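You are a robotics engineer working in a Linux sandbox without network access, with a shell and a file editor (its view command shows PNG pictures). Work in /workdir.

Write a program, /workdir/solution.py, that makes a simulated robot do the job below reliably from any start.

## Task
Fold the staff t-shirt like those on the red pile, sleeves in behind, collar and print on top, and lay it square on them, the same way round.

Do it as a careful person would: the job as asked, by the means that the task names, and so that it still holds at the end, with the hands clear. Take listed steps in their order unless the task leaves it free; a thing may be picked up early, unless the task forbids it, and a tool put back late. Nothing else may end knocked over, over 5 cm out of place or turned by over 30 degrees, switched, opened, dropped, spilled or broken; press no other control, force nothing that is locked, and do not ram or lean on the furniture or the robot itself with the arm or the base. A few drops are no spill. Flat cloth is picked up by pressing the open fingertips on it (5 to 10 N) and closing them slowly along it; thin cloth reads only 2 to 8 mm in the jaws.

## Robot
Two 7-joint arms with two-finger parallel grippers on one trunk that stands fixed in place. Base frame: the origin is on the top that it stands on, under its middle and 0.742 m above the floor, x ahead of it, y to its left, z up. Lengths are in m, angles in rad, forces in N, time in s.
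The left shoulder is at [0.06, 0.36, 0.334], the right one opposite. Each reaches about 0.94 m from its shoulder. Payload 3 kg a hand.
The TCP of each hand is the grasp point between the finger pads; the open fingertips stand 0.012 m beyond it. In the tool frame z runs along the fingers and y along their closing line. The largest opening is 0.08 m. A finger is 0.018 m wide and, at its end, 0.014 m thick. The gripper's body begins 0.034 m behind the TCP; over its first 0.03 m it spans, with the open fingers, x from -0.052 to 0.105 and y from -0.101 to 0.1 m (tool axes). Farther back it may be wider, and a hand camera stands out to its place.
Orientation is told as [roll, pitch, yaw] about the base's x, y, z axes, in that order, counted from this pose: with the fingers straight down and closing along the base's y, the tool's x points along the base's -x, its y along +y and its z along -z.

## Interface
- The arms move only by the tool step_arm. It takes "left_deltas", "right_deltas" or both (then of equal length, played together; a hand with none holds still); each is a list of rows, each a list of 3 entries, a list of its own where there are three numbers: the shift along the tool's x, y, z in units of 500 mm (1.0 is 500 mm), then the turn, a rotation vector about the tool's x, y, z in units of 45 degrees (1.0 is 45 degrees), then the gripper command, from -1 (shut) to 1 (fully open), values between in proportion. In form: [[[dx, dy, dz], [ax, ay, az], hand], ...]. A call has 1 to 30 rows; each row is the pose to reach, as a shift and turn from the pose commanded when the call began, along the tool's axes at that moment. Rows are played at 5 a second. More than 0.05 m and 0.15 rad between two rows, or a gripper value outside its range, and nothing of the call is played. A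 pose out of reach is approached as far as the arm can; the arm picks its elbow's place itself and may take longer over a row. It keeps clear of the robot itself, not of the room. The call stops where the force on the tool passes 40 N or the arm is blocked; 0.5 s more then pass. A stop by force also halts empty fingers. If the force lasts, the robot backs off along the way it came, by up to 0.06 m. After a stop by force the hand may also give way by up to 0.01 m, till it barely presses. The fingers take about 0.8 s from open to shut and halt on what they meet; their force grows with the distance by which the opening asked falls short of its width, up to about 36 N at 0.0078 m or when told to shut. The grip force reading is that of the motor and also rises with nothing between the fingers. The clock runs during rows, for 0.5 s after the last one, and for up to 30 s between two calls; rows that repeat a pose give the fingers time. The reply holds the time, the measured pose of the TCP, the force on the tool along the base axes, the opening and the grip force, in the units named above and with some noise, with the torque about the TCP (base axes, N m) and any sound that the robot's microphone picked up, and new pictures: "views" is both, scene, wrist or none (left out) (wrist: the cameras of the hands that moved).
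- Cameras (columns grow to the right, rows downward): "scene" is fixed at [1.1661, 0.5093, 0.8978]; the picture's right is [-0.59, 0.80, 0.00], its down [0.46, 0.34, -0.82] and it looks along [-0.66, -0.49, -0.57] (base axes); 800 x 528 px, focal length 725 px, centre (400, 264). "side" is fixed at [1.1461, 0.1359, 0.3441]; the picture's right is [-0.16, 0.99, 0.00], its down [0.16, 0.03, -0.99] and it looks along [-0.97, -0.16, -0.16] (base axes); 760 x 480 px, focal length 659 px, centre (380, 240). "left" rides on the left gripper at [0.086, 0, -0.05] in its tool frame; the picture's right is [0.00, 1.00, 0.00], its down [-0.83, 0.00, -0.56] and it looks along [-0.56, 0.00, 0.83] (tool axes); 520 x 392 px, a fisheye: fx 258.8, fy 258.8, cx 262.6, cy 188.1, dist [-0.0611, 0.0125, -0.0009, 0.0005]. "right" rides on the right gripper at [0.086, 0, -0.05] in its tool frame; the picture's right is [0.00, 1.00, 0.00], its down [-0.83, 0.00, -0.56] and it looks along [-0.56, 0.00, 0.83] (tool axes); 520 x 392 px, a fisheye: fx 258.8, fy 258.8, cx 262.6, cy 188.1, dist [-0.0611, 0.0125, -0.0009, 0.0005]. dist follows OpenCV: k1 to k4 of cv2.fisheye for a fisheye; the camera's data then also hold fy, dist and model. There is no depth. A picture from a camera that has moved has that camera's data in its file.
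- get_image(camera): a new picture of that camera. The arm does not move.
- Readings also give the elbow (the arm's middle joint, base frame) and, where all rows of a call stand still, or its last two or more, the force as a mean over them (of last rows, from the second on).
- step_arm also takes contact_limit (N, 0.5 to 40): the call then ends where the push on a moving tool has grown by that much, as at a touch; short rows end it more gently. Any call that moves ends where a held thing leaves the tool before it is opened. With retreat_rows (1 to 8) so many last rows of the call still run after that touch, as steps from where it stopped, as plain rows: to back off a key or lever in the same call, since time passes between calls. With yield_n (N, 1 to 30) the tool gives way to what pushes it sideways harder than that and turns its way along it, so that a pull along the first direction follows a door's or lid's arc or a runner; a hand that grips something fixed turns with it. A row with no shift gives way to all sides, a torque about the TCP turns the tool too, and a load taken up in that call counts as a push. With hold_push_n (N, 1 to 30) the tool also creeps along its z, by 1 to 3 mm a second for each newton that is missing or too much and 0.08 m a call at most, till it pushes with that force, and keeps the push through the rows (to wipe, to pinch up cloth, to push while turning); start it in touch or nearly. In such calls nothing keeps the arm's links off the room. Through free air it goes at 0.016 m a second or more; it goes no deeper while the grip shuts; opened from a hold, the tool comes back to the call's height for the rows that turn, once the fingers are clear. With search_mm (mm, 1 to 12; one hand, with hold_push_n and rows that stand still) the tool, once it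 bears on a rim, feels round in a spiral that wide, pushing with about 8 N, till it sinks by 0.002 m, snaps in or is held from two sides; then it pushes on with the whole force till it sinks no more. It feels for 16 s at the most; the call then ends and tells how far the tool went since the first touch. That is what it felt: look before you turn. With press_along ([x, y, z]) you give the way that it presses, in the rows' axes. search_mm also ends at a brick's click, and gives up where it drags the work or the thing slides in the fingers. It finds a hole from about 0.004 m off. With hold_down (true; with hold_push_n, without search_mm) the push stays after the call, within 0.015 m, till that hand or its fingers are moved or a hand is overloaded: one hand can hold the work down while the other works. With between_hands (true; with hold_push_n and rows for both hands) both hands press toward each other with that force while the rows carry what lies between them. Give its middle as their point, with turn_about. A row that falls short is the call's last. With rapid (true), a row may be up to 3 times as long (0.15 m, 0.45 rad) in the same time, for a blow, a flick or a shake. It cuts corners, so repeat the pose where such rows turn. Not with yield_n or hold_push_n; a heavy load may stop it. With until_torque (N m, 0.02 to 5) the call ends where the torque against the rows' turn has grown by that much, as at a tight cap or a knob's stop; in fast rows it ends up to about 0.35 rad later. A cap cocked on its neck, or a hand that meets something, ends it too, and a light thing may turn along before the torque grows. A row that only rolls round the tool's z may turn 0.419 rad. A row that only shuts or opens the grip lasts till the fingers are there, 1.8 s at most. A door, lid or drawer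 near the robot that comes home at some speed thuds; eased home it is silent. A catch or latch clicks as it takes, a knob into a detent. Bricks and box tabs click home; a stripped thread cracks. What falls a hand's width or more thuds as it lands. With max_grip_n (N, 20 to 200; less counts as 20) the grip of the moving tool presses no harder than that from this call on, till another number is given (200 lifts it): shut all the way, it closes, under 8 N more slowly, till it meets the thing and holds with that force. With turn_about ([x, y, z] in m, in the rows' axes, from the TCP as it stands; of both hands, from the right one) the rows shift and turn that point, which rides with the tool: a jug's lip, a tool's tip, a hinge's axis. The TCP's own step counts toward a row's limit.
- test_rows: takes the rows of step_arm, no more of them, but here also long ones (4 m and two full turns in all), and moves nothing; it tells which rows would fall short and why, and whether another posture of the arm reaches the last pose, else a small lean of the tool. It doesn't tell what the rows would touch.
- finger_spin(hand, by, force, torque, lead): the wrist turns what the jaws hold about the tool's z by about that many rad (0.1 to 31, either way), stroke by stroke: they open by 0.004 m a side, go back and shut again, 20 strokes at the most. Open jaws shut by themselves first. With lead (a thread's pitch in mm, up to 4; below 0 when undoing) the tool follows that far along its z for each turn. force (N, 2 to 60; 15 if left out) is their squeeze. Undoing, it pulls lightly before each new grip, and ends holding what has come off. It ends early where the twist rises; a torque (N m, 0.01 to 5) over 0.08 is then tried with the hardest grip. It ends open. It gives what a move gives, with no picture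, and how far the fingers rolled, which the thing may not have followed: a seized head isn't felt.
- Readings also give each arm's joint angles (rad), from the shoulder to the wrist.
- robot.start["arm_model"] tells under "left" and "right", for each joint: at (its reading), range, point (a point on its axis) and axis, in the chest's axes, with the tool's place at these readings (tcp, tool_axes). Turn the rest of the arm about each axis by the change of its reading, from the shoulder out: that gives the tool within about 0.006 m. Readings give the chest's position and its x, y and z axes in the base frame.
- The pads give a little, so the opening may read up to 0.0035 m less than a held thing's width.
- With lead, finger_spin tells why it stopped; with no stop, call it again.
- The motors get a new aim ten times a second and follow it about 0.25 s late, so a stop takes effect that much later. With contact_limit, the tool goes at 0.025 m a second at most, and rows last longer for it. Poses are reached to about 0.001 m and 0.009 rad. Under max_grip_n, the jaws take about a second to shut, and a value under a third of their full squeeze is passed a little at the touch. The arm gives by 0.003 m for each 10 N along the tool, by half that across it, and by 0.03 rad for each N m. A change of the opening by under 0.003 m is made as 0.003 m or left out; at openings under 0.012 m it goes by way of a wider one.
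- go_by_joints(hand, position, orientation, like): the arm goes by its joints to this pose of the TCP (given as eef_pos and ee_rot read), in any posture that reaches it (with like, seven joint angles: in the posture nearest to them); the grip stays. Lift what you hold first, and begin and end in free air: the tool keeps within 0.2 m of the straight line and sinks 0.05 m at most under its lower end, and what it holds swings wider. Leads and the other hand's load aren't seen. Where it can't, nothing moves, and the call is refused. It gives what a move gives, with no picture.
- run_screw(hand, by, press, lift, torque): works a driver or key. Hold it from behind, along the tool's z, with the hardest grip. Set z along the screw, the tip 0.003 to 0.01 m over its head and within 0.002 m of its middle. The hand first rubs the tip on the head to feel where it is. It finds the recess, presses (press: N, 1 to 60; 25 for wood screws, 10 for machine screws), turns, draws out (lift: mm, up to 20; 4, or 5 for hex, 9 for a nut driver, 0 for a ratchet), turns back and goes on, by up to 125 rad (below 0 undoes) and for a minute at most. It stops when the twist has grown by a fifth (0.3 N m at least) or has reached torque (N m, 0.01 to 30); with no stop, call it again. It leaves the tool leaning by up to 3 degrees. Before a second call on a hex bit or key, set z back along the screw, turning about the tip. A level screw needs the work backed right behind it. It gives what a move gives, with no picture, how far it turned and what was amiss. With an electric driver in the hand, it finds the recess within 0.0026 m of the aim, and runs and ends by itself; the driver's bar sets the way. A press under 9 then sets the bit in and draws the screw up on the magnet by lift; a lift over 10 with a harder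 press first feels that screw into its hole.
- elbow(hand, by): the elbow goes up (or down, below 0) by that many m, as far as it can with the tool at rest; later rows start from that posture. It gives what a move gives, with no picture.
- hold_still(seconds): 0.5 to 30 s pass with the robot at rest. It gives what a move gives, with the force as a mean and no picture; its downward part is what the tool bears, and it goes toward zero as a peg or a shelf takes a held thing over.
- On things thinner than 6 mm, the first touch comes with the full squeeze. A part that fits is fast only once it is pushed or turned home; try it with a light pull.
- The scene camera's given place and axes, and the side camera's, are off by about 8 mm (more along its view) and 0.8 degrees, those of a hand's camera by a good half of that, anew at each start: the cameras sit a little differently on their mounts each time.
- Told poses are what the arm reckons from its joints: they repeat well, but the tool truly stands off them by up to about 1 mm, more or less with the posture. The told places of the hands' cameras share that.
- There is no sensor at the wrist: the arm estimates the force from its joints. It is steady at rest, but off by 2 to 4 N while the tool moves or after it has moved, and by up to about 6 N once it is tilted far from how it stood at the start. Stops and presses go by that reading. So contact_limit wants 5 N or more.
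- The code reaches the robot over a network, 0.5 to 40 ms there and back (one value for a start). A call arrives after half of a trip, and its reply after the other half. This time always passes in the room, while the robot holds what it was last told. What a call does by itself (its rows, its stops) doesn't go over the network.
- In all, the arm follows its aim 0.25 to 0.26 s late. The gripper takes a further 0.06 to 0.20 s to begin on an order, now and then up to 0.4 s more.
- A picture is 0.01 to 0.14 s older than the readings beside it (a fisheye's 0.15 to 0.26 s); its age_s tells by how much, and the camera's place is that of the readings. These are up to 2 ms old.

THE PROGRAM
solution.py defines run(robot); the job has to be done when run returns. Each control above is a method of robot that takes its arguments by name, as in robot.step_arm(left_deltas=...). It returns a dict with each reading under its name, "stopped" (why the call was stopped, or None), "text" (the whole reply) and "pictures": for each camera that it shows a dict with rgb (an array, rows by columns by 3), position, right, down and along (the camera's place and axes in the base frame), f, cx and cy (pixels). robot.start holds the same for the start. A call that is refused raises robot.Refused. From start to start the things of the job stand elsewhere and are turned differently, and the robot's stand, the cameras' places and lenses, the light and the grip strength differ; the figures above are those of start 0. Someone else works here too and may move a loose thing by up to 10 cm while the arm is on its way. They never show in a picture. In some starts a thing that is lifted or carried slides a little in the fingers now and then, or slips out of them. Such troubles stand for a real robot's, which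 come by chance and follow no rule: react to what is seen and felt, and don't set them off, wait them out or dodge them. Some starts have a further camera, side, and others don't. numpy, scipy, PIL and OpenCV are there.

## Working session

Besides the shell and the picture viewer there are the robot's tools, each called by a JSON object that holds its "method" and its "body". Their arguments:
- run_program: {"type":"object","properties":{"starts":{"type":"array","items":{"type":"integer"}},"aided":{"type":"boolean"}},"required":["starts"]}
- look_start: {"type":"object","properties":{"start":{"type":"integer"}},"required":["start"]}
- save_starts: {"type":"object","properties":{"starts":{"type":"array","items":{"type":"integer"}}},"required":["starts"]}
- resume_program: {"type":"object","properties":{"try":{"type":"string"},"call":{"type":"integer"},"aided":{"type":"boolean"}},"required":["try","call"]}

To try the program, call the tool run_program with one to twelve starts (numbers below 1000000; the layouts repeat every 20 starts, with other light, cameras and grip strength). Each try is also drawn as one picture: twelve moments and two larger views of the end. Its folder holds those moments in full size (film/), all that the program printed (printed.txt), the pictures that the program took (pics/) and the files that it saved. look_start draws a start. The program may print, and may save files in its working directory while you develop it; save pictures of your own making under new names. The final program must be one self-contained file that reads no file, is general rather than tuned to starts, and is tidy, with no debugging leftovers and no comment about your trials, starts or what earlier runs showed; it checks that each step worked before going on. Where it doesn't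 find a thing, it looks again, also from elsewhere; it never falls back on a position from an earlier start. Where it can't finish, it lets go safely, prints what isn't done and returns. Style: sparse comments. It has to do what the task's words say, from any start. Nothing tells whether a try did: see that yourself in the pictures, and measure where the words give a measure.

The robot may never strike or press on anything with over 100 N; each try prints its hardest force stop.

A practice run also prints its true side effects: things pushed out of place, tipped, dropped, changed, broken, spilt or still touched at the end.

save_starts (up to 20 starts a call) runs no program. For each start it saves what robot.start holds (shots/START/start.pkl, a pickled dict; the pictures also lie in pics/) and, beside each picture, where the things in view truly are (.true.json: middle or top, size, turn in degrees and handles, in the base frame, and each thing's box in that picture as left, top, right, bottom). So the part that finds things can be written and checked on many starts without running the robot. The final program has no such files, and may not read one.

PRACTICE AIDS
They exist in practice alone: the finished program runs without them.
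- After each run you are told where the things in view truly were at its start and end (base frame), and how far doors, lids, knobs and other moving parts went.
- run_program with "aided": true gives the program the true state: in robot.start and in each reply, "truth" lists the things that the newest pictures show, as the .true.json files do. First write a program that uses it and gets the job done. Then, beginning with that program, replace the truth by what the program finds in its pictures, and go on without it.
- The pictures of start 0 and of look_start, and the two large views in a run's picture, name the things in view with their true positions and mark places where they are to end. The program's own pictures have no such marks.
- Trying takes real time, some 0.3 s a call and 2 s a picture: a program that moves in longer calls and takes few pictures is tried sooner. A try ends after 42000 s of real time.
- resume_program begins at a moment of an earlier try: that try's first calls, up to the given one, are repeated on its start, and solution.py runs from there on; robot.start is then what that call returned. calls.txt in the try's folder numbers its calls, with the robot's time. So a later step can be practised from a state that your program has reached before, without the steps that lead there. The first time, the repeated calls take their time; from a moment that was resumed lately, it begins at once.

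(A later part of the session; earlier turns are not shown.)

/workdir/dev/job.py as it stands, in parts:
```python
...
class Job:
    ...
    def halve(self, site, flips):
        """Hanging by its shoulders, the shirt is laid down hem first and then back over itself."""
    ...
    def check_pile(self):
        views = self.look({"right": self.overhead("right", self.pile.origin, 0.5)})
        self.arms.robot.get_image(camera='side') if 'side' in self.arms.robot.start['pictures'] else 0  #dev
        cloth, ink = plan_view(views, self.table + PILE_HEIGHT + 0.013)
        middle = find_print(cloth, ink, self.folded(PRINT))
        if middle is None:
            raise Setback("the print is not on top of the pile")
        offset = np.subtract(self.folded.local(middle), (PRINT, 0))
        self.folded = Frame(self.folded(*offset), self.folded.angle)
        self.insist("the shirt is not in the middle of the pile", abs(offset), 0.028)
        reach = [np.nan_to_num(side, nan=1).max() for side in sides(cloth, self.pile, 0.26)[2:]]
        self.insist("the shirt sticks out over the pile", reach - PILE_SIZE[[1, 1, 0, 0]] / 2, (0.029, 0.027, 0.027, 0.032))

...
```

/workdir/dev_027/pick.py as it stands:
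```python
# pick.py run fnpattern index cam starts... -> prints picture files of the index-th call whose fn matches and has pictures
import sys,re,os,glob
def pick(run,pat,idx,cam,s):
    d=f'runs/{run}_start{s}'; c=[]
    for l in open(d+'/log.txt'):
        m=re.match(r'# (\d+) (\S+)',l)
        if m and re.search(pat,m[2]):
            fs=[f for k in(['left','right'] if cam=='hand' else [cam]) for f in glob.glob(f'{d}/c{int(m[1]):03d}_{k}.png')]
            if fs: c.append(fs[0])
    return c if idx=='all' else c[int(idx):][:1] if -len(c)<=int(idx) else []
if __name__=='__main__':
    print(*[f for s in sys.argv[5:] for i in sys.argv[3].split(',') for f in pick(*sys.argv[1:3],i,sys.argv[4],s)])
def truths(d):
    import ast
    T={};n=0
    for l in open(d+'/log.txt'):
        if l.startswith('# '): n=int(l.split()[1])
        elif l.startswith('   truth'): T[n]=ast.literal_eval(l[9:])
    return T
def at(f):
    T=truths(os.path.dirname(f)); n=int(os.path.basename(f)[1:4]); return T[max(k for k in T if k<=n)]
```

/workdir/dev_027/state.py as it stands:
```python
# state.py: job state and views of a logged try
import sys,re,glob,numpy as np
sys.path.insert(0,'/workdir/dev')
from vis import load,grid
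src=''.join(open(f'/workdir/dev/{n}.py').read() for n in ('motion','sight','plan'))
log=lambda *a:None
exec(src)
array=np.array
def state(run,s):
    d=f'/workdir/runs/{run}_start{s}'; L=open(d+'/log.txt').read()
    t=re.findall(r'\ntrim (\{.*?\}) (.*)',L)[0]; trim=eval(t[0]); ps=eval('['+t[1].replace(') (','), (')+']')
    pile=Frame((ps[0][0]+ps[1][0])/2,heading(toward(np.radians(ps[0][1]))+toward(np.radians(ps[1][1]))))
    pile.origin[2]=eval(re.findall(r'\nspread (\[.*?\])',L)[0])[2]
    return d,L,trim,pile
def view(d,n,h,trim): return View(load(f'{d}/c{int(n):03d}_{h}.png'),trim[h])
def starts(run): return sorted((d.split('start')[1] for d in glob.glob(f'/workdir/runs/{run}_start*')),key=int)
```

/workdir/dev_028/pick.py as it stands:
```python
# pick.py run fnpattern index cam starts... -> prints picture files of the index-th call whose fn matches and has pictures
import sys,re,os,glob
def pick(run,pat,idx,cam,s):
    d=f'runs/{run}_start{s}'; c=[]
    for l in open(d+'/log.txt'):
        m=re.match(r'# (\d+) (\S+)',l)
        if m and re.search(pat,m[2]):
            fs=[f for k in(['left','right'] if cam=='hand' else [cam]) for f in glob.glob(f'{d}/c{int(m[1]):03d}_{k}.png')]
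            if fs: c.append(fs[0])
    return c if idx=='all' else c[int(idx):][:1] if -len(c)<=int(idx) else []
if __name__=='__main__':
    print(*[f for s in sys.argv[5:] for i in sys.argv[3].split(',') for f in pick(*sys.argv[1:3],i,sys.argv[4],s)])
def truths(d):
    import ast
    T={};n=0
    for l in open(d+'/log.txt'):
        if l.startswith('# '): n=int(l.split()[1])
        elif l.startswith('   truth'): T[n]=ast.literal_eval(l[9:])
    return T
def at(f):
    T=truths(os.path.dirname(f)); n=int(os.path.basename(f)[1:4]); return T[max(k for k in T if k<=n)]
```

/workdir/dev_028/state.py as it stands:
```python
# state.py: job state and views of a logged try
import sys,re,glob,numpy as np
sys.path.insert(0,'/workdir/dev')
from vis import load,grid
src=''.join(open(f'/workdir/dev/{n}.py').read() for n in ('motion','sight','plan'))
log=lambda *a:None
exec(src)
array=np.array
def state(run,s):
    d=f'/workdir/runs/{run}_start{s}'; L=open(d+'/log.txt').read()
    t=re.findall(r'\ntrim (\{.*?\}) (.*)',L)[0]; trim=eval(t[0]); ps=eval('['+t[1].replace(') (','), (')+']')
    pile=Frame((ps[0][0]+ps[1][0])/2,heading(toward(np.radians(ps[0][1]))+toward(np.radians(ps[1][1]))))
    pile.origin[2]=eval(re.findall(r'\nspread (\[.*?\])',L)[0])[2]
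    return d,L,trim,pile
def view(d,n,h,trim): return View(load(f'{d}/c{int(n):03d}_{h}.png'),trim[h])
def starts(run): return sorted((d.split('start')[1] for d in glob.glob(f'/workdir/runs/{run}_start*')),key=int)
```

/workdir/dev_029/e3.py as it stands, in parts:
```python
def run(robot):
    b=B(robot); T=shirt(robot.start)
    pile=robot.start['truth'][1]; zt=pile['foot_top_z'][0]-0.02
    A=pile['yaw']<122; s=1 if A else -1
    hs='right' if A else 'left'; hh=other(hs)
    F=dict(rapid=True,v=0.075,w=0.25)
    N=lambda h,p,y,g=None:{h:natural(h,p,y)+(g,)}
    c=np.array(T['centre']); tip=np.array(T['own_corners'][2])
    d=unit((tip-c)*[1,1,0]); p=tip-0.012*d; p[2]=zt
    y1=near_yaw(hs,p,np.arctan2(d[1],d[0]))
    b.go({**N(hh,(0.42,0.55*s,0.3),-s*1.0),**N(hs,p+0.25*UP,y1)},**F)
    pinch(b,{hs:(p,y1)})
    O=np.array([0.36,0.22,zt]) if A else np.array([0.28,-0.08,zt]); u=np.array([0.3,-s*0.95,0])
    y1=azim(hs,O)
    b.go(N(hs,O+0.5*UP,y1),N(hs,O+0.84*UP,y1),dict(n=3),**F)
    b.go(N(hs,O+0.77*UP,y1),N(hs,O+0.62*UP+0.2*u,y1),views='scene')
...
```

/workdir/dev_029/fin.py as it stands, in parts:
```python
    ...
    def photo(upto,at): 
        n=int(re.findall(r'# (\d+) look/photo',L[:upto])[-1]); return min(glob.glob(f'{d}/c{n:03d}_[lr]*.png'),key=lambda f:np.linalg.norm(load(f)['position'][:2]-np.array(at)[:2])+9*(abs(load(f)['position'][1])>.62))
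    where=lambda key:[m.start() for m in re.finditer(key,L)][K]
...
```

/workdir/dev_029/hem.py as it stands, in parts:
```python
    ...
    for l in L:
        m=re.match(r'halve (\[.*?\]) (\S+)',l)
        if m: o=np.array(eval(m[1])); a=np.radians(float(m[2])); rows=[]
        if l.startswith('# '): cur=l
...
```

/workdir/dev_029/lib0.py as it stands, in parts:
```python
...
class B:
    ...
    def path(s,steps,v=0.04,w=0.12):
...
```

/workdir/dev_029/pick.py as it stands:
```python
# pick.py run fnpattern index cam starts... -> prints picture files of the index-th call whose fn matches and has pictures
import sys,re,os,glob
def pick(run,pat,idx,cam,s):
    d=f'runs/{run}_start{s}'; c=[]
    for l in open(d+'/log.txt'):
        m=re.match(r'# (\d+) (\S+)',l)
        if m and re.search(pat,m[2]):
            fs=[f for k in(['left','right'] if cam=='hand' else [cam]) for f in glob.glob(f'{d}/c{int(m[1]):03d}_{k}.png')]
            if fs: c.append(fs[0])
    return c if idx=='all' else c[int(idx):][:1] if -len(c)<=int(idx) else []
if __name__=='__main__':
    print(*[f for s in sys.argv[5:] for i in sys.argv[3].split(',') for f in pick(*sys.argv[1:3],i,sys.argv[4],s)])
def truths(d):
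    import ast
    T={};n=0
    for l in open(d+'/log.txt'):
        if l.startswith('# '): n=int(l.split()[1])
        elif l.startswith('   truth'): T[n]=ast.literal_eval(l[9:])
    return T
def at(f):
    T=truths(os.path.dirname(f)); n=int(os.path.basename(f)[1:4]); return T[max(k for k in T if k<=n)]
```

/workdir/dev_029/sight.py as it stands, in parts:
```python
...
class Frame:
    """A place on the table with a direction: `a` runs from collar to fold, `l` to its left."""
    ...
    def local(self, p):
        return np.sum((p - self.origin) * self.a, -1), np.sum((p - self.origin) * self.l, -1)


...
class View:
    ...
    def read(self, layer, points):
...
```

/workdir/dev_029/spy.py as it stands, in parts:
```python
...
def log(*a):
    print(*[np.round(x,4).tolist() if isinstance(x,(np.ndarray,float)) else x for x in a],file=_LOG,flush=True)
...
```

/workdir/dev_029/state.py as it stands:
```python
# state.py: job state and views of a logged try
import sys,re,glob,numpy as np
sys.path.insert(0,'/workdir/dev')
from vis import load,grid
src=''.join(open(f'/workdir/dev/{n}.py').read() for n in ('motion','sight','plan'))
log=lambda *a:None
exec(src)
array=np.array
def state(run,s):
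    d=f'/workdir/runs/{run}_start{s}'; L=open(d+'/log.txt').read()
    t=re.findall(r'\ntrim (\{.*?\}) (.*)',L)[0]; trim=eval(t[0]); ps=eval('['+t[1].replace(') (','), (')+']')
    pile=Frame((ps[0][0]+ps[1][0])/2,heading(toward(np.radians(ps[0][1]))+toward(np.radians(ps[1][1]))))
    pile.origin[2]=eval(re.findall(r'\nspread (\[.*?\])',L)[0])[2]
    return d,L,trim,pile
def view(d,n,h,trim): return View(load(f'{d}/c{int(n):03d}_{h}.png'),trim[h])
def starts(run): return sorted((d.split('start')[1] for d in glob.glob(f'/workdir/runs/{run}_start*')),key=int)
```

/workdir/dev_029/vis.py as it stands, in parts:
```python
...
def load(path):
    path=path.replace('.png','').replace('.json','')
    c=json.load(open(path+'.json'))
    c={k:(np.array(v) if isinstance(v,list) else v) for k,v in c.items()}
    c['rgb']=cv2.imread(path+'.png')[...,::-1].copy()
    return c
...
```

View /workdir/v/a.jpg

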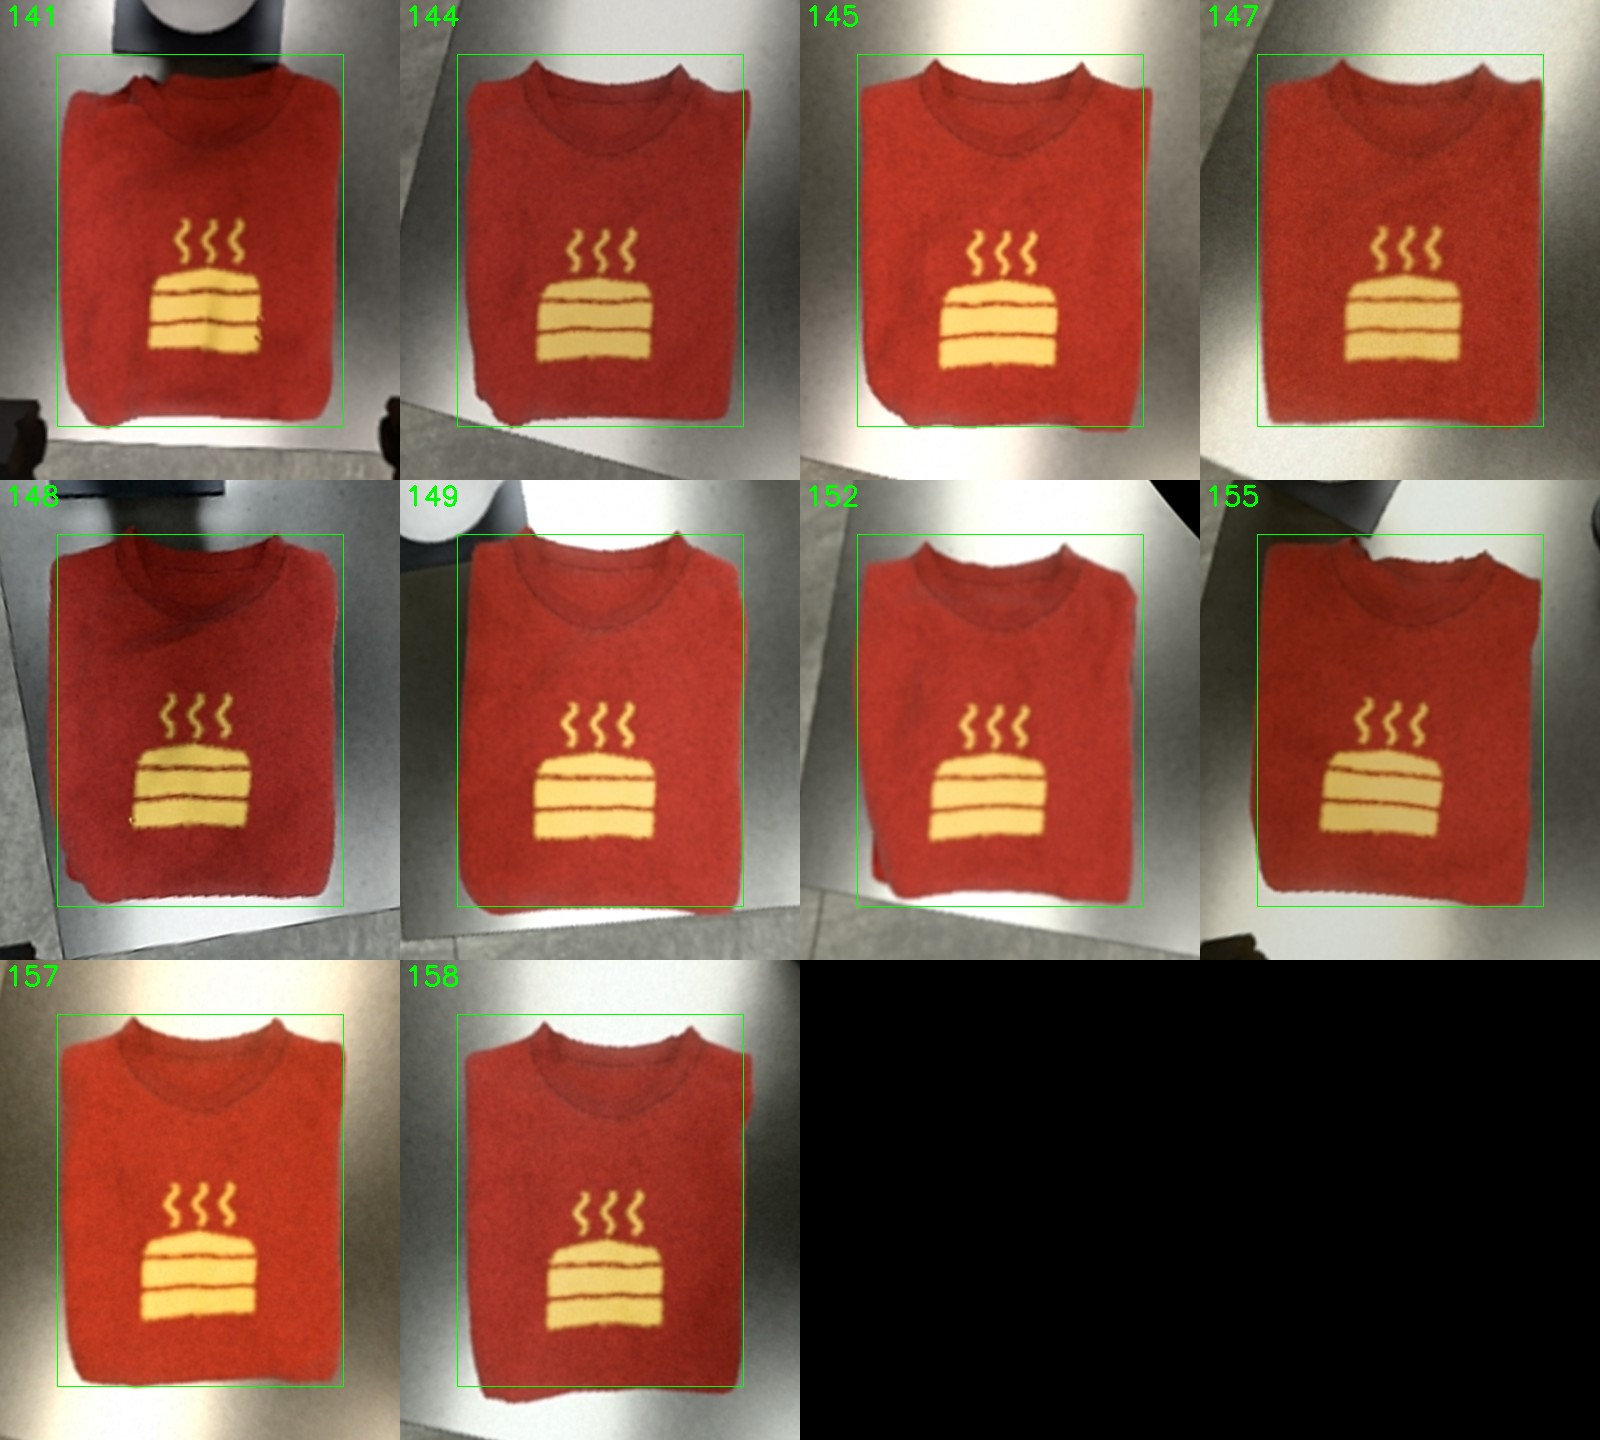

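```bash
cd /workdir && grep -vE "^   (truth)" runs/030_start141/log.txt | awk '/put_pile_back/{f=1} f' | cut -c1-300 | head -30; echo; grep -E "^(crease|horn|hem|halve)" runs/030_start140/log.txt; python3 dev/fin.py 030 half 140 141 148 152 144 145
```

```text
# 204 put_pile_back/look t 475.7 l[0.361, 0.691, 0.355] w0.08 r[0.357, -0.69, 0.36] w0.0797   
   state ([-0.244, -0.372, -0.541, 2.344, -0.208, 1.131, -0.965], [0.0, -0.4, 2.1]) ([-0.712, -0.335, -0.115, 2.351, -0.042, 1.126, -1.1], [-0.6, 0.3, -0.1]) real 1.5
# 205 put_pile_back/push_pile t 482.0 l[0.451, -0.111, 0.168] w0.08   
   state ([2.862, -0.74, -2.126, 2.217, -0.979, 0.157, -3.163], [-2.7, -1.5, 2.7]) ([-0.712, -0.335, -0.112, 2.354, -0.047, 1.119, -1.093], [-0.7, 0.2, 0.5]) real 4.6
# 206 put_pile_back/push_pile t 486.8 l[0.467, -0.181, 0.012] w0.025 ['scene', 'left']  ['left hand out of reach, approached as far as the arm can: row 21 (row 21: joint 1, 2 at its end (1 is at the shoulder); short by 0.004 m and 0.0 rad)']
   state ([2.859, -1.721, -1.901, 1.794, -1.904, 0.698, -2.957], [-3.2, -1.0, 2.9]) ([-0.712, -0.335, -0.112, 2.354, -0.047, 1.119, -1.094], [-0.4, 0.1, 0.7]) real 29.3
   pile {'centre': [0.357, -0.338, 0.019], 'yaw': 93.0}
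# 207 push_pile/raise_elbows t 487.6 l[0.467, -0.181, 0.012] w0.025   ['left hand out of reach, approached as far as the arm can: row 1']
   state ([2.859, -1.721, -1.901, 1.794, -1.906, 0.696, -2.953], [-2.9, -0.6, 2.8]) ([-0.712, -0.335, -0.112, 2.354, -0.047, 1.119, -1.094], [-0.4, 0.0, 0.7]) real 6.7
# 208 put_pile_back/push_pile t 488.3 l[0.466, -0.181, 0.013] w0.025 ['scene', 'left']  ['left hand out of reach, approached as far as the arm can: row 1 (row 1: joint 1, 2 at its end (1 is at the shoulder); short by 0.007 m and 0.0 rad)']
   state ([2.861, -1.721, -1.899, 1.792, -1.904, 0.698, -2.955], [-2.4, 0.0, 1.7]) ([-0.712, -0.335, -0.112, 2.354, -0.047, 1.119, -1.094], [-0.4, 0.1, 0.7]) real 12.7
   pile {'centre': [0.357, -0.339, 0.019], 'yaw': 93.0}
# 209 put_pile_back/push_pile t 489.1 l[0.467, -0.181, 0.014] w0.025 ['scene', 'left']  ['left hand out of reach, approached as far as the arm can: row 1 (row 1: joint 1, 2 at its end (1 is at the shoulder); short by 0.006 m and 0.0 rad)']
   state ([2.857, -1.721, -1.901, 1.796, -1.918, 0.689, -2.937], [-1.9, -0.9, 1.7]) ([-0.712, -0.335, -0.112, 2.354, -0.047, 1.119, -1.094], [-0.4, 0.0, 0.8]) real 19.2
   pile {'centre': [0.357, -0.34, 0.02], 'yaw': 93.0}
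# 210 put_pile_back/push_pile t 489.8 l[0.468, -0.181, 0.015] w0.025 ['scene', 'left']  ['left hand out of reach, approached as far as the arm can: row 1 (row 1: joint 1, 2 at its end (1 is at the shoulder); short by 0.006 m and 0.0 rad)']
   state ([2.857, -1.721, -1.899, 1.794, -1.915, 0.691, -2.941], [-2.4, -0.4, 1.6]) ([-0.712, -0.335, -0.112, 2.354, -0.047, 1.119, -1.094], [-0.5, 0.1, 0.6]) real 10.9
   pile {'centre': [0.357, -0.34, 0.02], 'yaw': 92.0}
# 211 put_pile_back/push_pile t 490.6 l[0.468, -0.182, 0.015] w0.025 ['scene', 'left']  ['left hand out of reach, approached as far as the arm can: row 1 (row 1: joint 1, 2 at its end (1 is at the shoulder); short by 0.006 m and 0.0 rad)']
   state ([2.861, -1.721, -1.897, 1.792, -1.913, 0.691, -2.941], [-2.8, -0.8, 0.9]) ([-0.712, -0.335, -0.112, 2.354, -0.047, 1.119, -1.094], [-0.5, 0.0, 0.6]) real 12.5
   pile {'centre': [0.358, -0.341, 0.02], 'yaw': 92.0}
# 212 put_pile_back/push_pile t 491.3 l[0.468, -0.182, 0.016] w0.025 ['scene', 'left']  ['left hand out of reach, approached as far as the arm can: row 1 (row 1: joint 1, 2 at its end (1 is at the shoulder); short by 0.006 m and 0.0 rad)']
   state ([2.859, -1.719, -1.897, 1.792, -1.913, 0.693, -2.941], [-2.0, -0.4, 1.0]) ([-0.712, -0.335, -0.112, 2.354, -0.047, 1.119, -1.094], [-0.4, 0.0, 0.6]) real 8.8
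   pile {'centre': [0.357, -0.341, 0.02], 'yaw': 92.0}
# 213 put_pile_back/push_pile t 492.2 l[0.468, -0.182, 0.016] w0.025 ['scene', 'left']  ['left hand out of reach, approached as far as the arm can: row 1 (row 1: joint 1, 2 at its end (1 is at the shoulder); short by 0.006 m and 0.0 rad)']
   state ([2.859, -1.719, -1.897, 1.794, -1.911, 0.693, -2.941], [-2.0, -1.0, 0.7]) ([-0.712, -0.335, -0.112, 2.354, -0.047, 1.119, -1.094], [-0.3, 0.0, 0.7]) real 3.2
   pile {'centre': [0.358, -0.341, 0.02], 'yaw': 92.0}
# 214 put_pile_back/push_pile t 493.0 l[0.463, -0.148, 0.031] w0.025   
   state ([2.796, -1.559, -1.972, 1.908, -1.845, 0.592, -2.902], [-1.5, -0.2, 4.3]) ([-0.712, -0.335, -0.112, 2.354, -0.045, 1.119, -1.094], [0.1, 0.6, 1.0]) real 12.5
   pile {'centre': [0.357, -0.341, 0.019], 'yaw': 92.0}

halve [0.2, -0.07, -0.0033] 25.0
hem [0.059, 0.208] [0.2156, -0.087, -0.0033]
horn [-0.0037, 0.0572] [0.2438, -0.0098]
crease [0.2381, -0.0981, -0.0033] 2.4616 [0.0156, -0.0196] 0.321 [0.314, 0.319, 0.322] 0.2284
```

View /workdir/v/a.jpg

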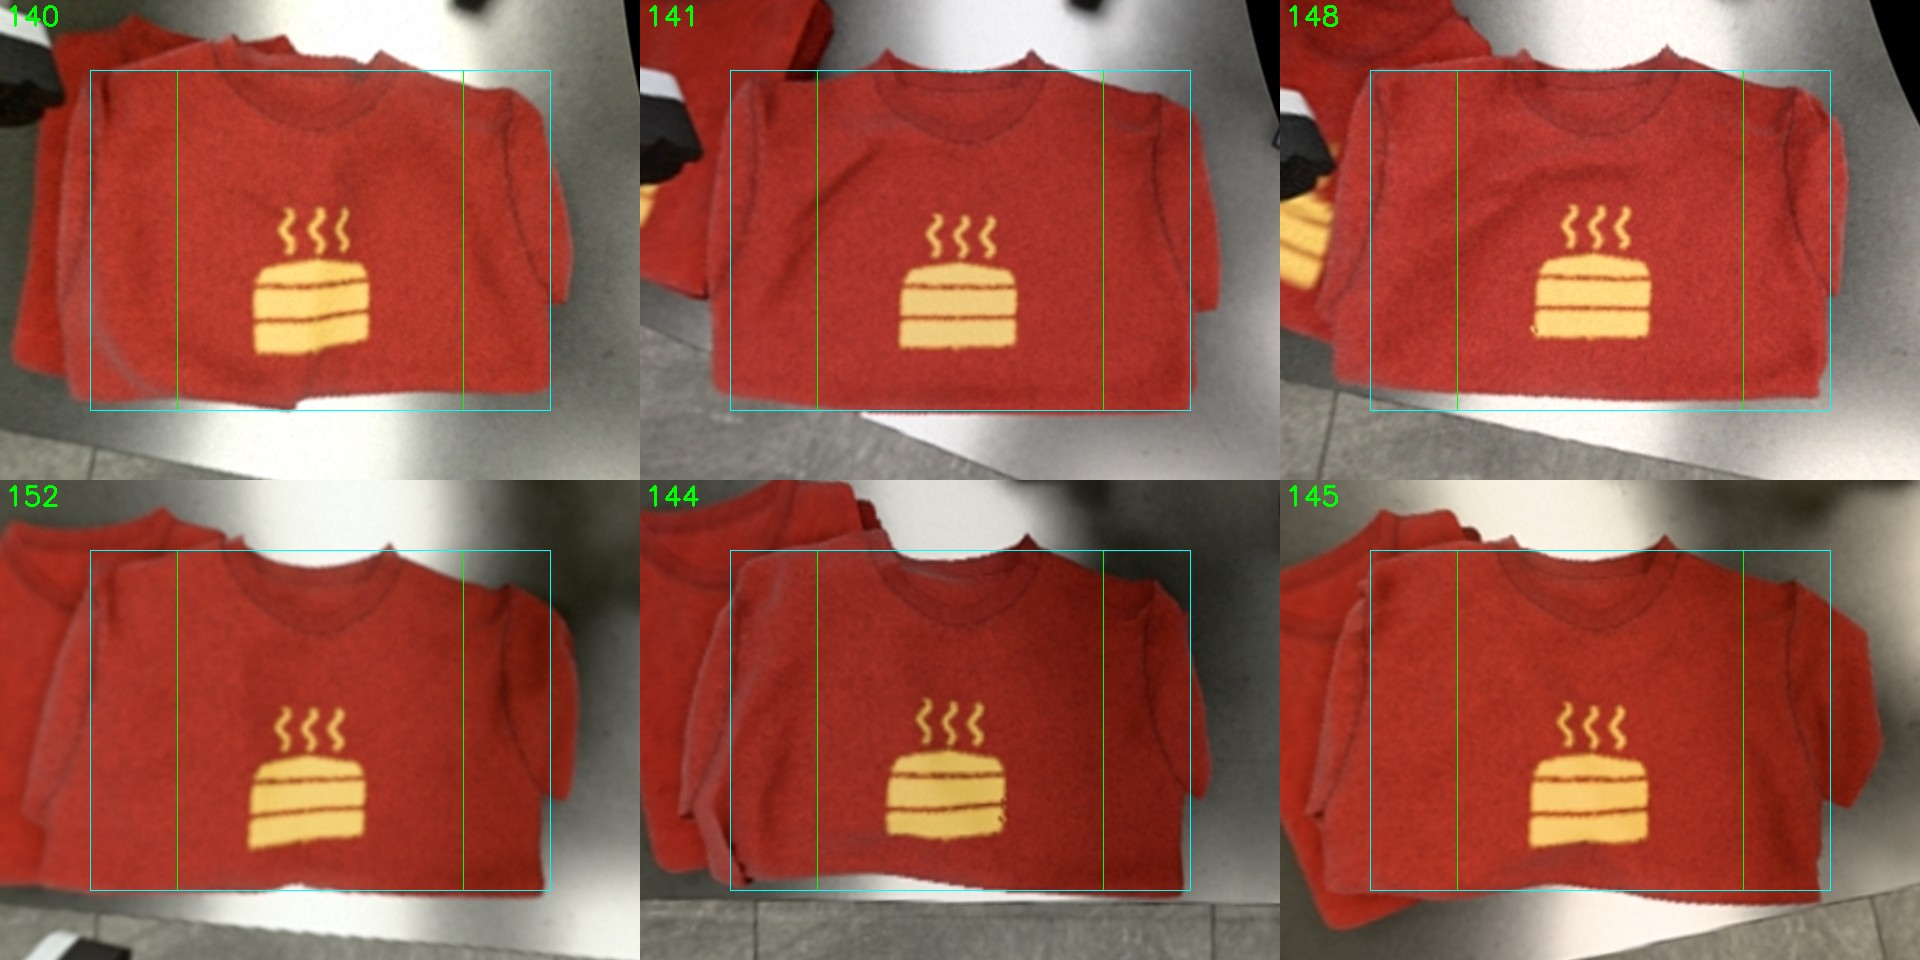

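{"method": "save_starts", "body": {"starts": [300,301,302,303,304,305,306,307,308,309,310,311,312,313,314,315,316,317,318,319]}}

```text
shots/300: start.pkl, pics/000_scene.true.json, pics/000_right.true.json, pics/000_left.true.json, pics/000_side.true.json
shots/301: start.pkl, pics/000_scene.true.json, pics/000_right.true.json, pics/000_left.true.json, pics/000_side.true.json
shots/302: start.pkl, pics/000_scene.true.json, pics/000_right.true.json, pics/000_left.true.json, pics/000_side.true.json
shots/303: start.pkl, pics/000_scene.true.json, pics/000_right.true.json, pics/000_left.true.json, pics/000_side.true.json
shots/304: start.pkl, pics/000_scene.true.json, pics/000_right.true.json, pics/000_left.true.json, pics/000_side.true.json
shots/305: start.pkl, pics/000_scene.true.json, pics/000_right.true.json, pics/000_left.true.json, pics/000_side.true.json
shots/306: start.pkl, pics/000_scene.true.json, pics/000_right.true.json, pics/000_left.true.json, pics/000_side.true.json
shots/307: start.pkl, pics/000_scene.true.json, pics/000_right.true.json, pics/000_left.true.json, pics/000_side.true.json
shots/308: start.pkl, pics/000_scene.true.json, pics/000_right.true.json, pics/000_left.true.json, pics/000_side.true.json
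shots/309: start.pkl, pics/000_scene.true.json, pics/000_right.true.json, pics/000_left.true.json, pics/000_side.true.json
shots/310: start.pkl, pics/000_scene.true.json, pics/000_right.true.json, pics/000_left.true.json, pics/000_side.true.json
shots/311: start.pkl, pics/000_scene.true.json, pics/000_right.true.json, pics/000_left.true.json, pics/000_side.true.json
shots/312: start.pkl, pics/000_scene.true.json, pics/000_right.true.json, pics/000_left.true.json, pics/000_side.true.json
shots/313: start.pkl, pics/000_scene.true.json, pics/000_right.true.json, pics/000_left.true.json, pics/000_side.true.json
shots/314: start.pkl, pics/000_scene.true.json, pics/000_right.true.json, pics/000_left.true.json, pics/000_side.true.json
shots/315: start.pkl, pics/000_scene.true.json, pics/000_right.true.json, pics/000_left.true.json, pics/000_side.true.json
shots/316: start.pkl, pics/000_scene.true.json, pics/000_right.true.json, pics/000_left.true.json, pics/000_side.true.json
shots/317: start.pkl, pics/000_scene.true.json, pics/000_right.true.json, pics/000_left.true.json, pics/000_side.true.json
shots/318: start.pkl, pics/000_scene.true.json, pics/000_right.true.json, pics/000_left.true.json, pics/000_side.true.json
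shots/319: start.pkl, pics/000_scene.true.json, pics/000_right.true.json, pics/000_left.true.json, pics/000_side.true.json
```

```bash
cd /workdir; cat > dev/stands.py <<'E'
# distinct (heap, pile) placements per layout over all aided runs and saved starts
import re,glob,json,collections,numpy as np
D=collections.defaultdict(lambda:collections.defaultdict(set))
for d in glob.glob('runs/0[12345]*_start*'):
    try: L=open(d+'/log.txt').read(3000)
    except Exception: continue
    t=re.findall(r'   truth (.*)',L); p=re.findall(r'   pile (.*)',L); s=int(d.split('start')[1])
    if t and p and eval(t[0])['lies_open']==.12: P=eval(p[0]); D[s%20][(*np.round(P['centre'][:2],2).tolist(),P['yaw'])].add(s)
for d in glob.glob('shots/*'):
    s=int(d[6:]); T=[t for f in glob.glob(d+'/pics/*.true.json') for t in json.load(open(f))['things'] if t['name'].startswith('folded') and t['centre'][2]>.014]
    if T: D[s%20][(*np.round(T[0]['centre'][:2],2).tolist(),T[0]['yaw'])].add(s)
for n in sorted(D): print(n,*[f'{k}x{len(v)}'+(str(sorted(v)[:3]) if len(D[n])>1 else '') for k,v in sorted(D[n].items(),key=lambda kv:-len(kv[1]))])
E
python3 dev/stands.py; df -h /workdir | tail -1
```

```text
0 (0.4, -0.14, 107.0)x6
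1 (0.35, -0.19, 82.0)x5[1, 41, 61] (0.36, -0.39, 82.0)x1[141]
2 (0.55, -0.28, 153.0)x6
3 (0.36, -0.27, 89.0)x3[3, 43, 123] (0.34, -0.17, 89.0)x3[63, 83, 303]
4 (0.5, -0.33, 145.0)x7
5 (0.56, -0.36, 132.0)x8
6 (0.38, -0.17, 103.0)x5
7 (0.58, -0.36, 154.0)x5[67, 87, 107] (0.58, -0.36, 155.0)x1[7]
8 (0.4, -0.3, 89.0)x6
9 (0.36, -0.21, 81.0)x6
10 (0.54, -0.33, 136.0)x5
11 (0.38, -0.16, 105.0)x4
12 (0.6, -0.19, 155.0)x7
13 (0.36, -0.1, 98.0)x4[13, 93, 133] (0.37, -0.2, 98.0)x2[53, 73]
14 (0.53, -0.28, 147.0)x4[14, 74, 94] (0.34, -0.23, 102.0)x1[314]
15 (0.33, -0.14, 117.0)x4
16 (0.56, -0.23, 157.0)x6
17 (0.62, -0.38, 131.0)x6[57, 77, 117] (0.52, -0.35, 131.0)x2[17, 97]
18 (0.52, -0.31, 128.0)x7
19 (0.36, -0.15, 90.0)x5
/dev/vda        252G   14G   68G  17% /
```

{"method": "save_starts", "body": {"starts": [320,321,322,323,324,325,326,327,328,329,330,331,332,333,334,335,336,337,338,339]}}

```text
shots/320: start.pkl, pics/000_scene.true.json, pics/000_right.true.json, pics/000_left.true.json, pics/000_side.true.json
shots/321: start.pkl, pics/000_scene.true.json, pics/000_right.true.json, pics/000_left.true.json, pics/000_side.true.json
shots/322: start.pkl, pics/000_scene.true.json, pics/000_right.true.json, pics/000_left.true.json, pics/000_side.true.json
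shots/323: start.pkl, pics/000_scene.true.json, pics/000_right.true.json, pics/000_left.true.json, pics/000_side.true.json
shots/324: start.pkl, pics/000_scene.true.json, pics/000_right.true.json, pics/000_left.true.json, pics/000_side.true.json
shots/325: start.pkl, pics/000_scene.true.json, pics/000_right.true.json, pics/000_left.true.json, pics/000_side.true.json
shots/326: start.pkl, pics/000_scene.true.json, pics/000_right.true.json, pics/000_left.true.json, pics/000_side.true.json
shots/327: start.pkl, pics/000_scene.true.json, pics/000_right.true.json, pics/000_left.true.json, pics/000_side.true.json
shots/328: start.pkl, pics/000_scene.true.json, pics/000_right.true.json, pics/000_left.true.json, pics/000_side.true.json
shots/329: start.pkl, pics/000_scene.true.json, pics/000_right.true.json, pics/000_left.true.json, pics/000_side.true.json
shots/330: start.pkl, pics/000_scene.true.json, pics/000_right.true.json, pics/000_left.true.json, pics/000_side.true.json
shots/331: start.pkl, pics/000_scene.true.json, pics/000_right.true.json, pics/000_left.true.json, pics/000_side.true.json
shots/332: start.pkl, pics/000_scene.true.json, pics/000_right.true.json, pics/000_left.true.json, pics/000_side.true.json
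shots/333: start.pkl, pics/000_scene.true.json, pics/000_right.true.json, pics/000_left.true.json, pics/000_side.true.json
shots/334: start.pkl, pics/000_scene.true.json, pics/000_right.true.json, pics/000_left.true.json, pics/000_side.true.json
shots/335: start.pkl, pics/000_scene.true.json, pics/000_right.true.json, pics/000_left.true.json, pics/000_side.true.json
shots/336: start.pkl, pics/000_scene.true.json, pics/000_right.true.json, pics/000_left.true.json, pics/000_side.true.json
shots/337: start.pkl, pics/000_scene.true.json, pics/000_right.true.json, pics/000_left.true.json, pics/000_side.true.json
shots/338: start.pkl, pics/000_scene.true.json, pics/000_right.true.json, pics/000_left.true.json, pics/000_side.true.json
shots/339: start.pkl, pics/000_scene.true.json, pics/000_right.true.json, pics/000_left.true.json, pics/000_side.true.json
```

{"method": "save_starts", "body": {"starts": [340,341,342,343,344,345,346,347,348,349,350,351,352,353,354,355,356,357,358,359]}}

```text
shots/340: start.pkl, pics/000_scene.true.json, pics/000_right.true.json, pics/000_left.true.json, pics/000_side.true.json
shots/341: start.pkl, pics/000_scene.true.json, pics/000_right.true.json, pics/000_left.true.json, pics/000_side.true.json
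shots/342: start.pkl, pics/000_scene.true.json, pics/000_right.true.json, pics/000_left.true.json, pics/000_side.true.json
shots/343: start.pkl, pics/000_scene.true.json, pics/000_right.true.json, pics/000_left.true.json, pics/000_side.true.json
shots/344: start.pkl, pics/000_scene.true.json, pics/000_right.true.json, pics/000_left.true.json, pics/000_side.true.json
shots/345: start.pkl, pics/000_scene.true.json, pics/000_right.true.json, pics/000_left.true.json, pics/000_side.true.json
shots/346: start.pkl, pics/000_scene.true.json, pics/000_right.true.json, pics/000_left.true.json, pics/000_side.true.json
shots/347: start.pkl, pics/000_scene.true.json, pics/000_right.true.json, pics/000_left.true.json, pics/000_side.true.json
shots/348: start.pkl, pics/000_scene.true.json, pics/000_right.true.json, pics/000_left.true.json, pics/000_side.true.json
shots/349: start.pkl, pics/000_scene.true.json, pics/000_right.true.json, pics/000_left.true.json, pics/000_side.true.json
shots/350: start.pkl, pics/000_scene.true.json, pics/000_right.true.json, pics/000_left.true.json, pics/000_side.true.json
shots/351: start.pkl, pics/000_scene.true.json, pics/000_right.true.json, pics/000_left.true.json, pics/000_side.true.json
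shots/352: start.pkl, pics/000_scene.true.json, pics/000_right.true.json, pics/000_left.true.json, pics/000_side.true.json
shots/353: start.pkl, pics/000_scene.true.json, pics/000_right.true.json, pics/000_left.true.json, pics/000_side.true.json
shots/354: start.pkl, pics/000_scene.true.json, pics/000_right.true.json, pics/000_left.true.json, pics/000_side.true.json
shots/355: start.pkl, pics/000_scene.true.json, pics/000_right.true.json, pics/000_left.true.json, pics/000_side.true.json
shots/356: start.pkl, pics/000_scene.true.json, pics/000_right.true.json, pics/000_left.true.json, pics/000_side.true.json
shots/357: start.pkl, pics/000_scene.true.json, pics/000_right.true.json, pics/000_left.true.json, pics/000_side.true.json
shots/358: start.pkl, pics/000_scene.true.json, pics/000_right.true.json, pics/000_left.true.json, pics/000_side.true.json
shots/359: start.pkl, pics/000_scene.true.json, pics/000_right.true.json, pics/000_left.true.json, pics/000_side.true.json
```

{"method": "save_starts", "body": {"starts": [360,361,362,363,364,365,366,367,368,369,370,371,372,373,374,375,376,377,378,379]}}

```text
shots/360: start.pkl, pics/000_scene.true.json, pics/000_right.true.json, pics/000_left.true.json, pics/000_side.true.json
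shots/361: start.pkl, pics/000_scene.true.json, pics/000_right.true.json, pics/000_left.true.json, pics/000_side.true.json
shots/362: start.pkl, pics/000_scene.true.json, pics/000_right.true.json, pics/000_left.true.json, pics/000_side.true.json
shots/363: start.pkl, pics/000_scene.true.json, pics/000_right.true.json, pics/000_left.true.json, pics/000_side.true.json
shots/364: start.pkl, pics/000_scene.true.json, pics/000_right.true.json, pics/000_left.true.json, pics/000_side.true.json
shots/365: start.pkl, pics/000_scene.true.json, pics/000_right.true.json, pics/000_left.true.json, pics/000_side.true.json
shots/366: start.pkl, pics/000_scene.true.json, pics/000_right.true.json, pics/000_left.true.json, pics/000_side.true.json
shots/367: start.pkl, pics/000_scene.true.json, pics/000_right.true.json, pics/000_left.true.json, pics/000_side.true.json
shots/368: start.pkl, pics/000_scene.true.json, pics/000_right.true.json, pics/000_left.true.json, pics/000_side.true.json
shots/369: start.pkl, pics/000_scene.true.json, pics/000_right.true.json, pics/000_left.true.json, pics/000_side.true.json
shots/370: start.pkl, pics/000_scene.true.json, pics/000_right.true.json, pics/000_left.true.json, pics/000_side.true.json
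shots/371: start.pkl, pics/000_scene.true.json, pics/000_right.true.json, pics/000_left.true.json, pics/000_side.true.json
shots/372: start.pkl, pics/000_scene.true.json, pics/000_right.true.json, pics/000_left.true.json, pics/000_side.true.json
shots/373: start.pkl, pics/000_scene.true.json, pics/000_right.true.json, pics/000_left.true.json, pics/000_side.true.json
shots/374: start.pkl, pics/000_scene.true.json, pics/000_right.true.json, pics/000_left.true.json, pics/000_side.true.json
shots/375: start.pkl, pics/000_scene.true.json, pics/000_right.true.json, pics/000_left.true.json, pics/000_side.true.json
shots/376: start.pkl, pics/000_scene.true.json, pics/000_right.true.json, pics/000_left.true.json, pics/000_side.true.json
shots/377: start.pkl, pics/000_scene.true.json, pics/000_right.true.json, pics/000_left.true.json, pics/000_side.true.json
shots/378: start.pkl, pics/000_scene.true.json, pics/000_right.true.json, pics/000_left.true.json, pics/000_side.true.json
shots/379: start.pkl, pics/000_scene.true.json, pics/000_right.true.json, pics/000_left.true.json, pics/000_side.true.json
```

{"method": "save_starts", "body": {"starts": [380,381,382,383,384,385,386,387,388,389,390,391,392,393,394,395,396,397,398,399]}}

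```text
shots/380: start.pkl, pics/000_scene.true.json, pics/000_right.true.json, pics/000_left.true.json, pics/000_side.true.json
shots/381: start.pkl, pics/000_scene.true.json, pics/000_right.true.json, pics/000_left.true.json, pics/000_side.true.json
shots/382: start.pkl, pics/000_scene.true.json, pics/000_right.true.json, pics/000_left.true.json, pics/000_side.true.json
shots/383: start.pkl, pics/000_scene.true.json, pics/000_right.true.json, pics/000_left.true.json, pics/000_side.true.json
shots/384: start.pkl, pics/000_scene.true.json, pics/000_right.true.json, pics/000_left.true.json, pics/000_side.true.json
shots/385: start.pkl, pics/000_scene.true.json, pics/000_right.true.json, pics/000_left.true.json, pics/000_side.true.json
shots/386: start.pkl, pics/000_scene.true.json, pics/000_right.true.json, pics/000_left.true.json, pics/000_side.true.json
shots/387: start.pkl, pics/000_scene.true.json, pics/000_right.true.json, pics/000_left.true.json, pics/000_side.true.json
shots/388: start.pkl, pics/000_scene.true.json, pics/000_right.true.json, pics/000_left.true.json, pics/000_side.true.json
shots/389: start.pkl, pics/000_scene.true.json, pics/000_right.true.json, pics/000_left.true.json, pics/000_side.true.json
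shots/390: start.pkl, pics/000_scene.true.json, pics/000_right.true.json, pics/000_left.true.json, pics/000_side.true.json
shots/391: start.pkl, pics/000_scene.true.json, pics/000_right.true.json, pics/000_left.true.json, pics/000_side.true.json
shots/392: start.pkl, pics/000_scene.true.json, pics/000_right.true.json, pics/000_left.true.json, pics/000_side.true.json
shots/393: start.pkl, pics/000_scene.true.json, pics/000_right.true.json, pics/000_left.true.json, pics/000_side.true.json
shots/394: start.pkl, pics/000_scene.true.json, pics/000_right.true.json, pics/000_left.true.json, pics/000_side.true.json
shots/395: start.pkl, pics/000_scene.true.json, pics/000_right.true.json, pics/000_left.true.json, pics/000_side.true.json
shots/396: start.pkl, pics/000_scene.true.json, pics/000_right.true.json, pics/000_left.true.json, pics/000_side.true.json
shots/397: start.pkl, pics/000_scene.true.json, pics/000_right.true.json, pics/000_left.true.json, pics/000_side.true.json
shots/398: start.pkl, pics/000_scene.true.json, pics/000_right.true.json, pics/000_left.true.json, pics/000_side.true.json
shots/399: start.pkl, pics/000_scene.true.json, pics/000_right.true.json, pics/000_left.true.json, pics/000_side.true.json
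```

```bash
cd /workdir; python3 dev/stands.py | grep '\['; cat > /tmp/h3.py <<'E'
import sys; sys.path.insert(0,'dev')
from state import *
from pick import truths
for run in ('029','030'):
  for s in starts(run):
    d=f'runs/{run}_start{s}'; L=open(d+'/log.txt').read(); T=truths(d); k=L.index('\nhorn')
    o,a=re.findall(r'\nhalve (\[.*?\]) (\S+)',L[:k])[-1]; F=Frame(eval(o),np.radians(float(a)))
    n=int(re.findall(r'# (\d+) look/photo',L[:k])[-1]); nh=int(re.findall(r"# (\d+) fold_shirt/halve.*scene",L[:k])[0])
    g=lambda p:'(%3.0f %3.0f %1.0f)'%(*(100*np.array(F.local(np.array(p)))),100*p[2])
    top=''
    if 'middle of the pile' in L and 'SETBACK' not in L[:L.index('middle of the pile')]:
        ne=int(re.findall(r'# (\d+) look/photo',L[:L.index('middle of the pile')])[-1]); top='%.1f'%(100*(T[ne]['top_z']-eval(re.findall(r'   pile (.*)',L)[0])['centre'][2]-.01))
    print(s,np.round(F.origin[:2],2),a[:3],'hang',*map(g,T[nh]['own_corners'][:2]),'laid',*map(g,T[n]['own_corners'][:2]),top)
E
python3 /tmp/h3.py
```

```text
0 (0.4, -0.14, 107.0)x8[0, 60, 80] (0.42, -0.24, 107.0)x2[340, 360]
1 (0.35, -0.19, 82.0)x8[1, 41, 61] (0.36, -0.39, 82.0)x2[141, 361]
3 (0.36, -0.27, 89.0)x5[3, 43, 123] (0.34, -0.17, 89.0)x5[63, 83, 303]
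6 (0.38, -0.17, 103.0)x6[6, 66, 86] (0.36, -0.07, 103.0)x3[326, 366, 386]
7 (0.58, -0.36, 154.0)x8[67, 87, 107] (0.58, -0.36, 155.0)x2[7, 327]
11 (0.38, -0.16, 105.0)x6[11, 91, 111] (0.38, -0.16, 104.0)x2[331, 351]
13 (0.37, -0.2, 98.0)x5[53, 73, 333] (0.36, -0.1, 98.0)x5[13, 93, 133]
14 (0.53, -0.28, 147.0)x7[14, 74, 94] (0.34, -0.23, 102.0)x2[314, 374]
17 (0.62, -0.38, 131.0)x10[57, 77, 117] (0.52, -0.35, 131.0)x2[17, 97]
106 [ 0.22 -0.04] 15. hang (  7 -23 6) (  9  23 6) laid (  3 -22 4) (  6  23 -0) 3.6
107 [ 0.31 -0.19] 45. hang (  5 -21 4) (  4  25 7) laid (  5 -20 4) (  8  25 0) 3.5
110 [ 0.28 -0.26] 40. hang ( 10 -23 8) (  8  19 6) laid (  6 -24 4) (  8  19 1) 4.3
111 [ 0.27 -0.03] 15. hang ( 10 -21 6) (  4  23 7) laid (  6 -21 4) (  8  25 -0) 3.8
123 [ 0.22 -0.1 ] 25. hang (  7 -23 6) (  8  23 5) laid (  3 -21 3) (  6  23 -1) 4.0
125 [ 0.26 -0.22] 30. hang ( 15 -19 7) (  9  20 5) laid (  8 -23 3) (  7  19 -0) 4.3
133 [0.23 0.02] 10. hang (  8 -23 7) ( 10  22 6) laid (  7 -23 3) (  7  22 -1) 3.7
134 [ 0.26 -0.22] 30. hang ( 16 -21 7) (  8  21 5) laid (  8 -22 4) (  7  22 -0) 3.9
136 [ 0.32 -0.24] 55. hang (  6 -20 4) (  9  25 6) laid (  4 -21 4) (  8  24 0) 3.9
137 [ 0.28 -0.26] 40. hang ( 14 -22 7) (  9  20 5) laid (  7 -23 4) (  8  19 -0) 3.7
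138 [ 0.26 -0.1 ] 35. hang (  9 -23 7) (  9  22 6) laid (  5 -20 4) ( 10  23 -0) 4.4
139 [0.28 0.18] -10 hang (  8 -23 5) (  8  23 5) laid (  5 -21 3) (  8  24 -1) 3.5
140 [ 0.2  -0.07] 25. hang (  6 -23 6) ( 11  22 6) laid (  5 -23 4) (  7  20 0) 
141 [ 0.2  -0.07] 25. hang (  9 -23 6) (  9  23 5) laid (  9 -21 3) (  9  24 -1) 4.6
142 [ 0.3  -0.25] 45. hang ( 13 -22 6) (  9  21 6) laid (  7 -23 3) (  8  20 0) 
144 [ 0.28 -0.26] 40. hang ( 15 -21 7) (  9  22 5) laid (  9 -20 4) (  7  23 -0) 4.5
145 [ 0.26 -0.21] 30. hang ( 14 -22 6) (  8  21 4) laid (  6 -23 3) (  8  21 -0) 3.7
147 [ 0.31 -0.18] 45. hang (  7 -23 6) (  9  23 6) laid (  4 -22 4) (  9  24 0) 3.3
148 [ 0.22 -0.09] 20. hang (  8 -22 5) (  9  24 6) laid (  5 -19 3) (  8  23 -1) 5.2
149 [0.23 0.21] -10 hang (  8 -23 6) (  9  23 6) laid (  7 -22 1) (  9  24 0) 
152 [ 0.34 -0.22] 60. hang (  9 -23 6) (  7  23 6) laid (  4 -19 4) (  7  24 -0) 
155 [ 0.23 -0.01] 15. hang (  3 -21 5) (  4  24 5) laid (  3 -20 3) (  5  24 -1) 3.3
157 [ 0.28 -0.26] 40. hang ( 17 -20 9) ( 11  20 6) laid (  9 -22 4) ( 11  22 0) 3.5
158 [ 0.26 -0.1 ] 35. hang (  9 -25 7) (  7  22 5) laid (  5 -23 4) (  8  21 -0) 3.2
```

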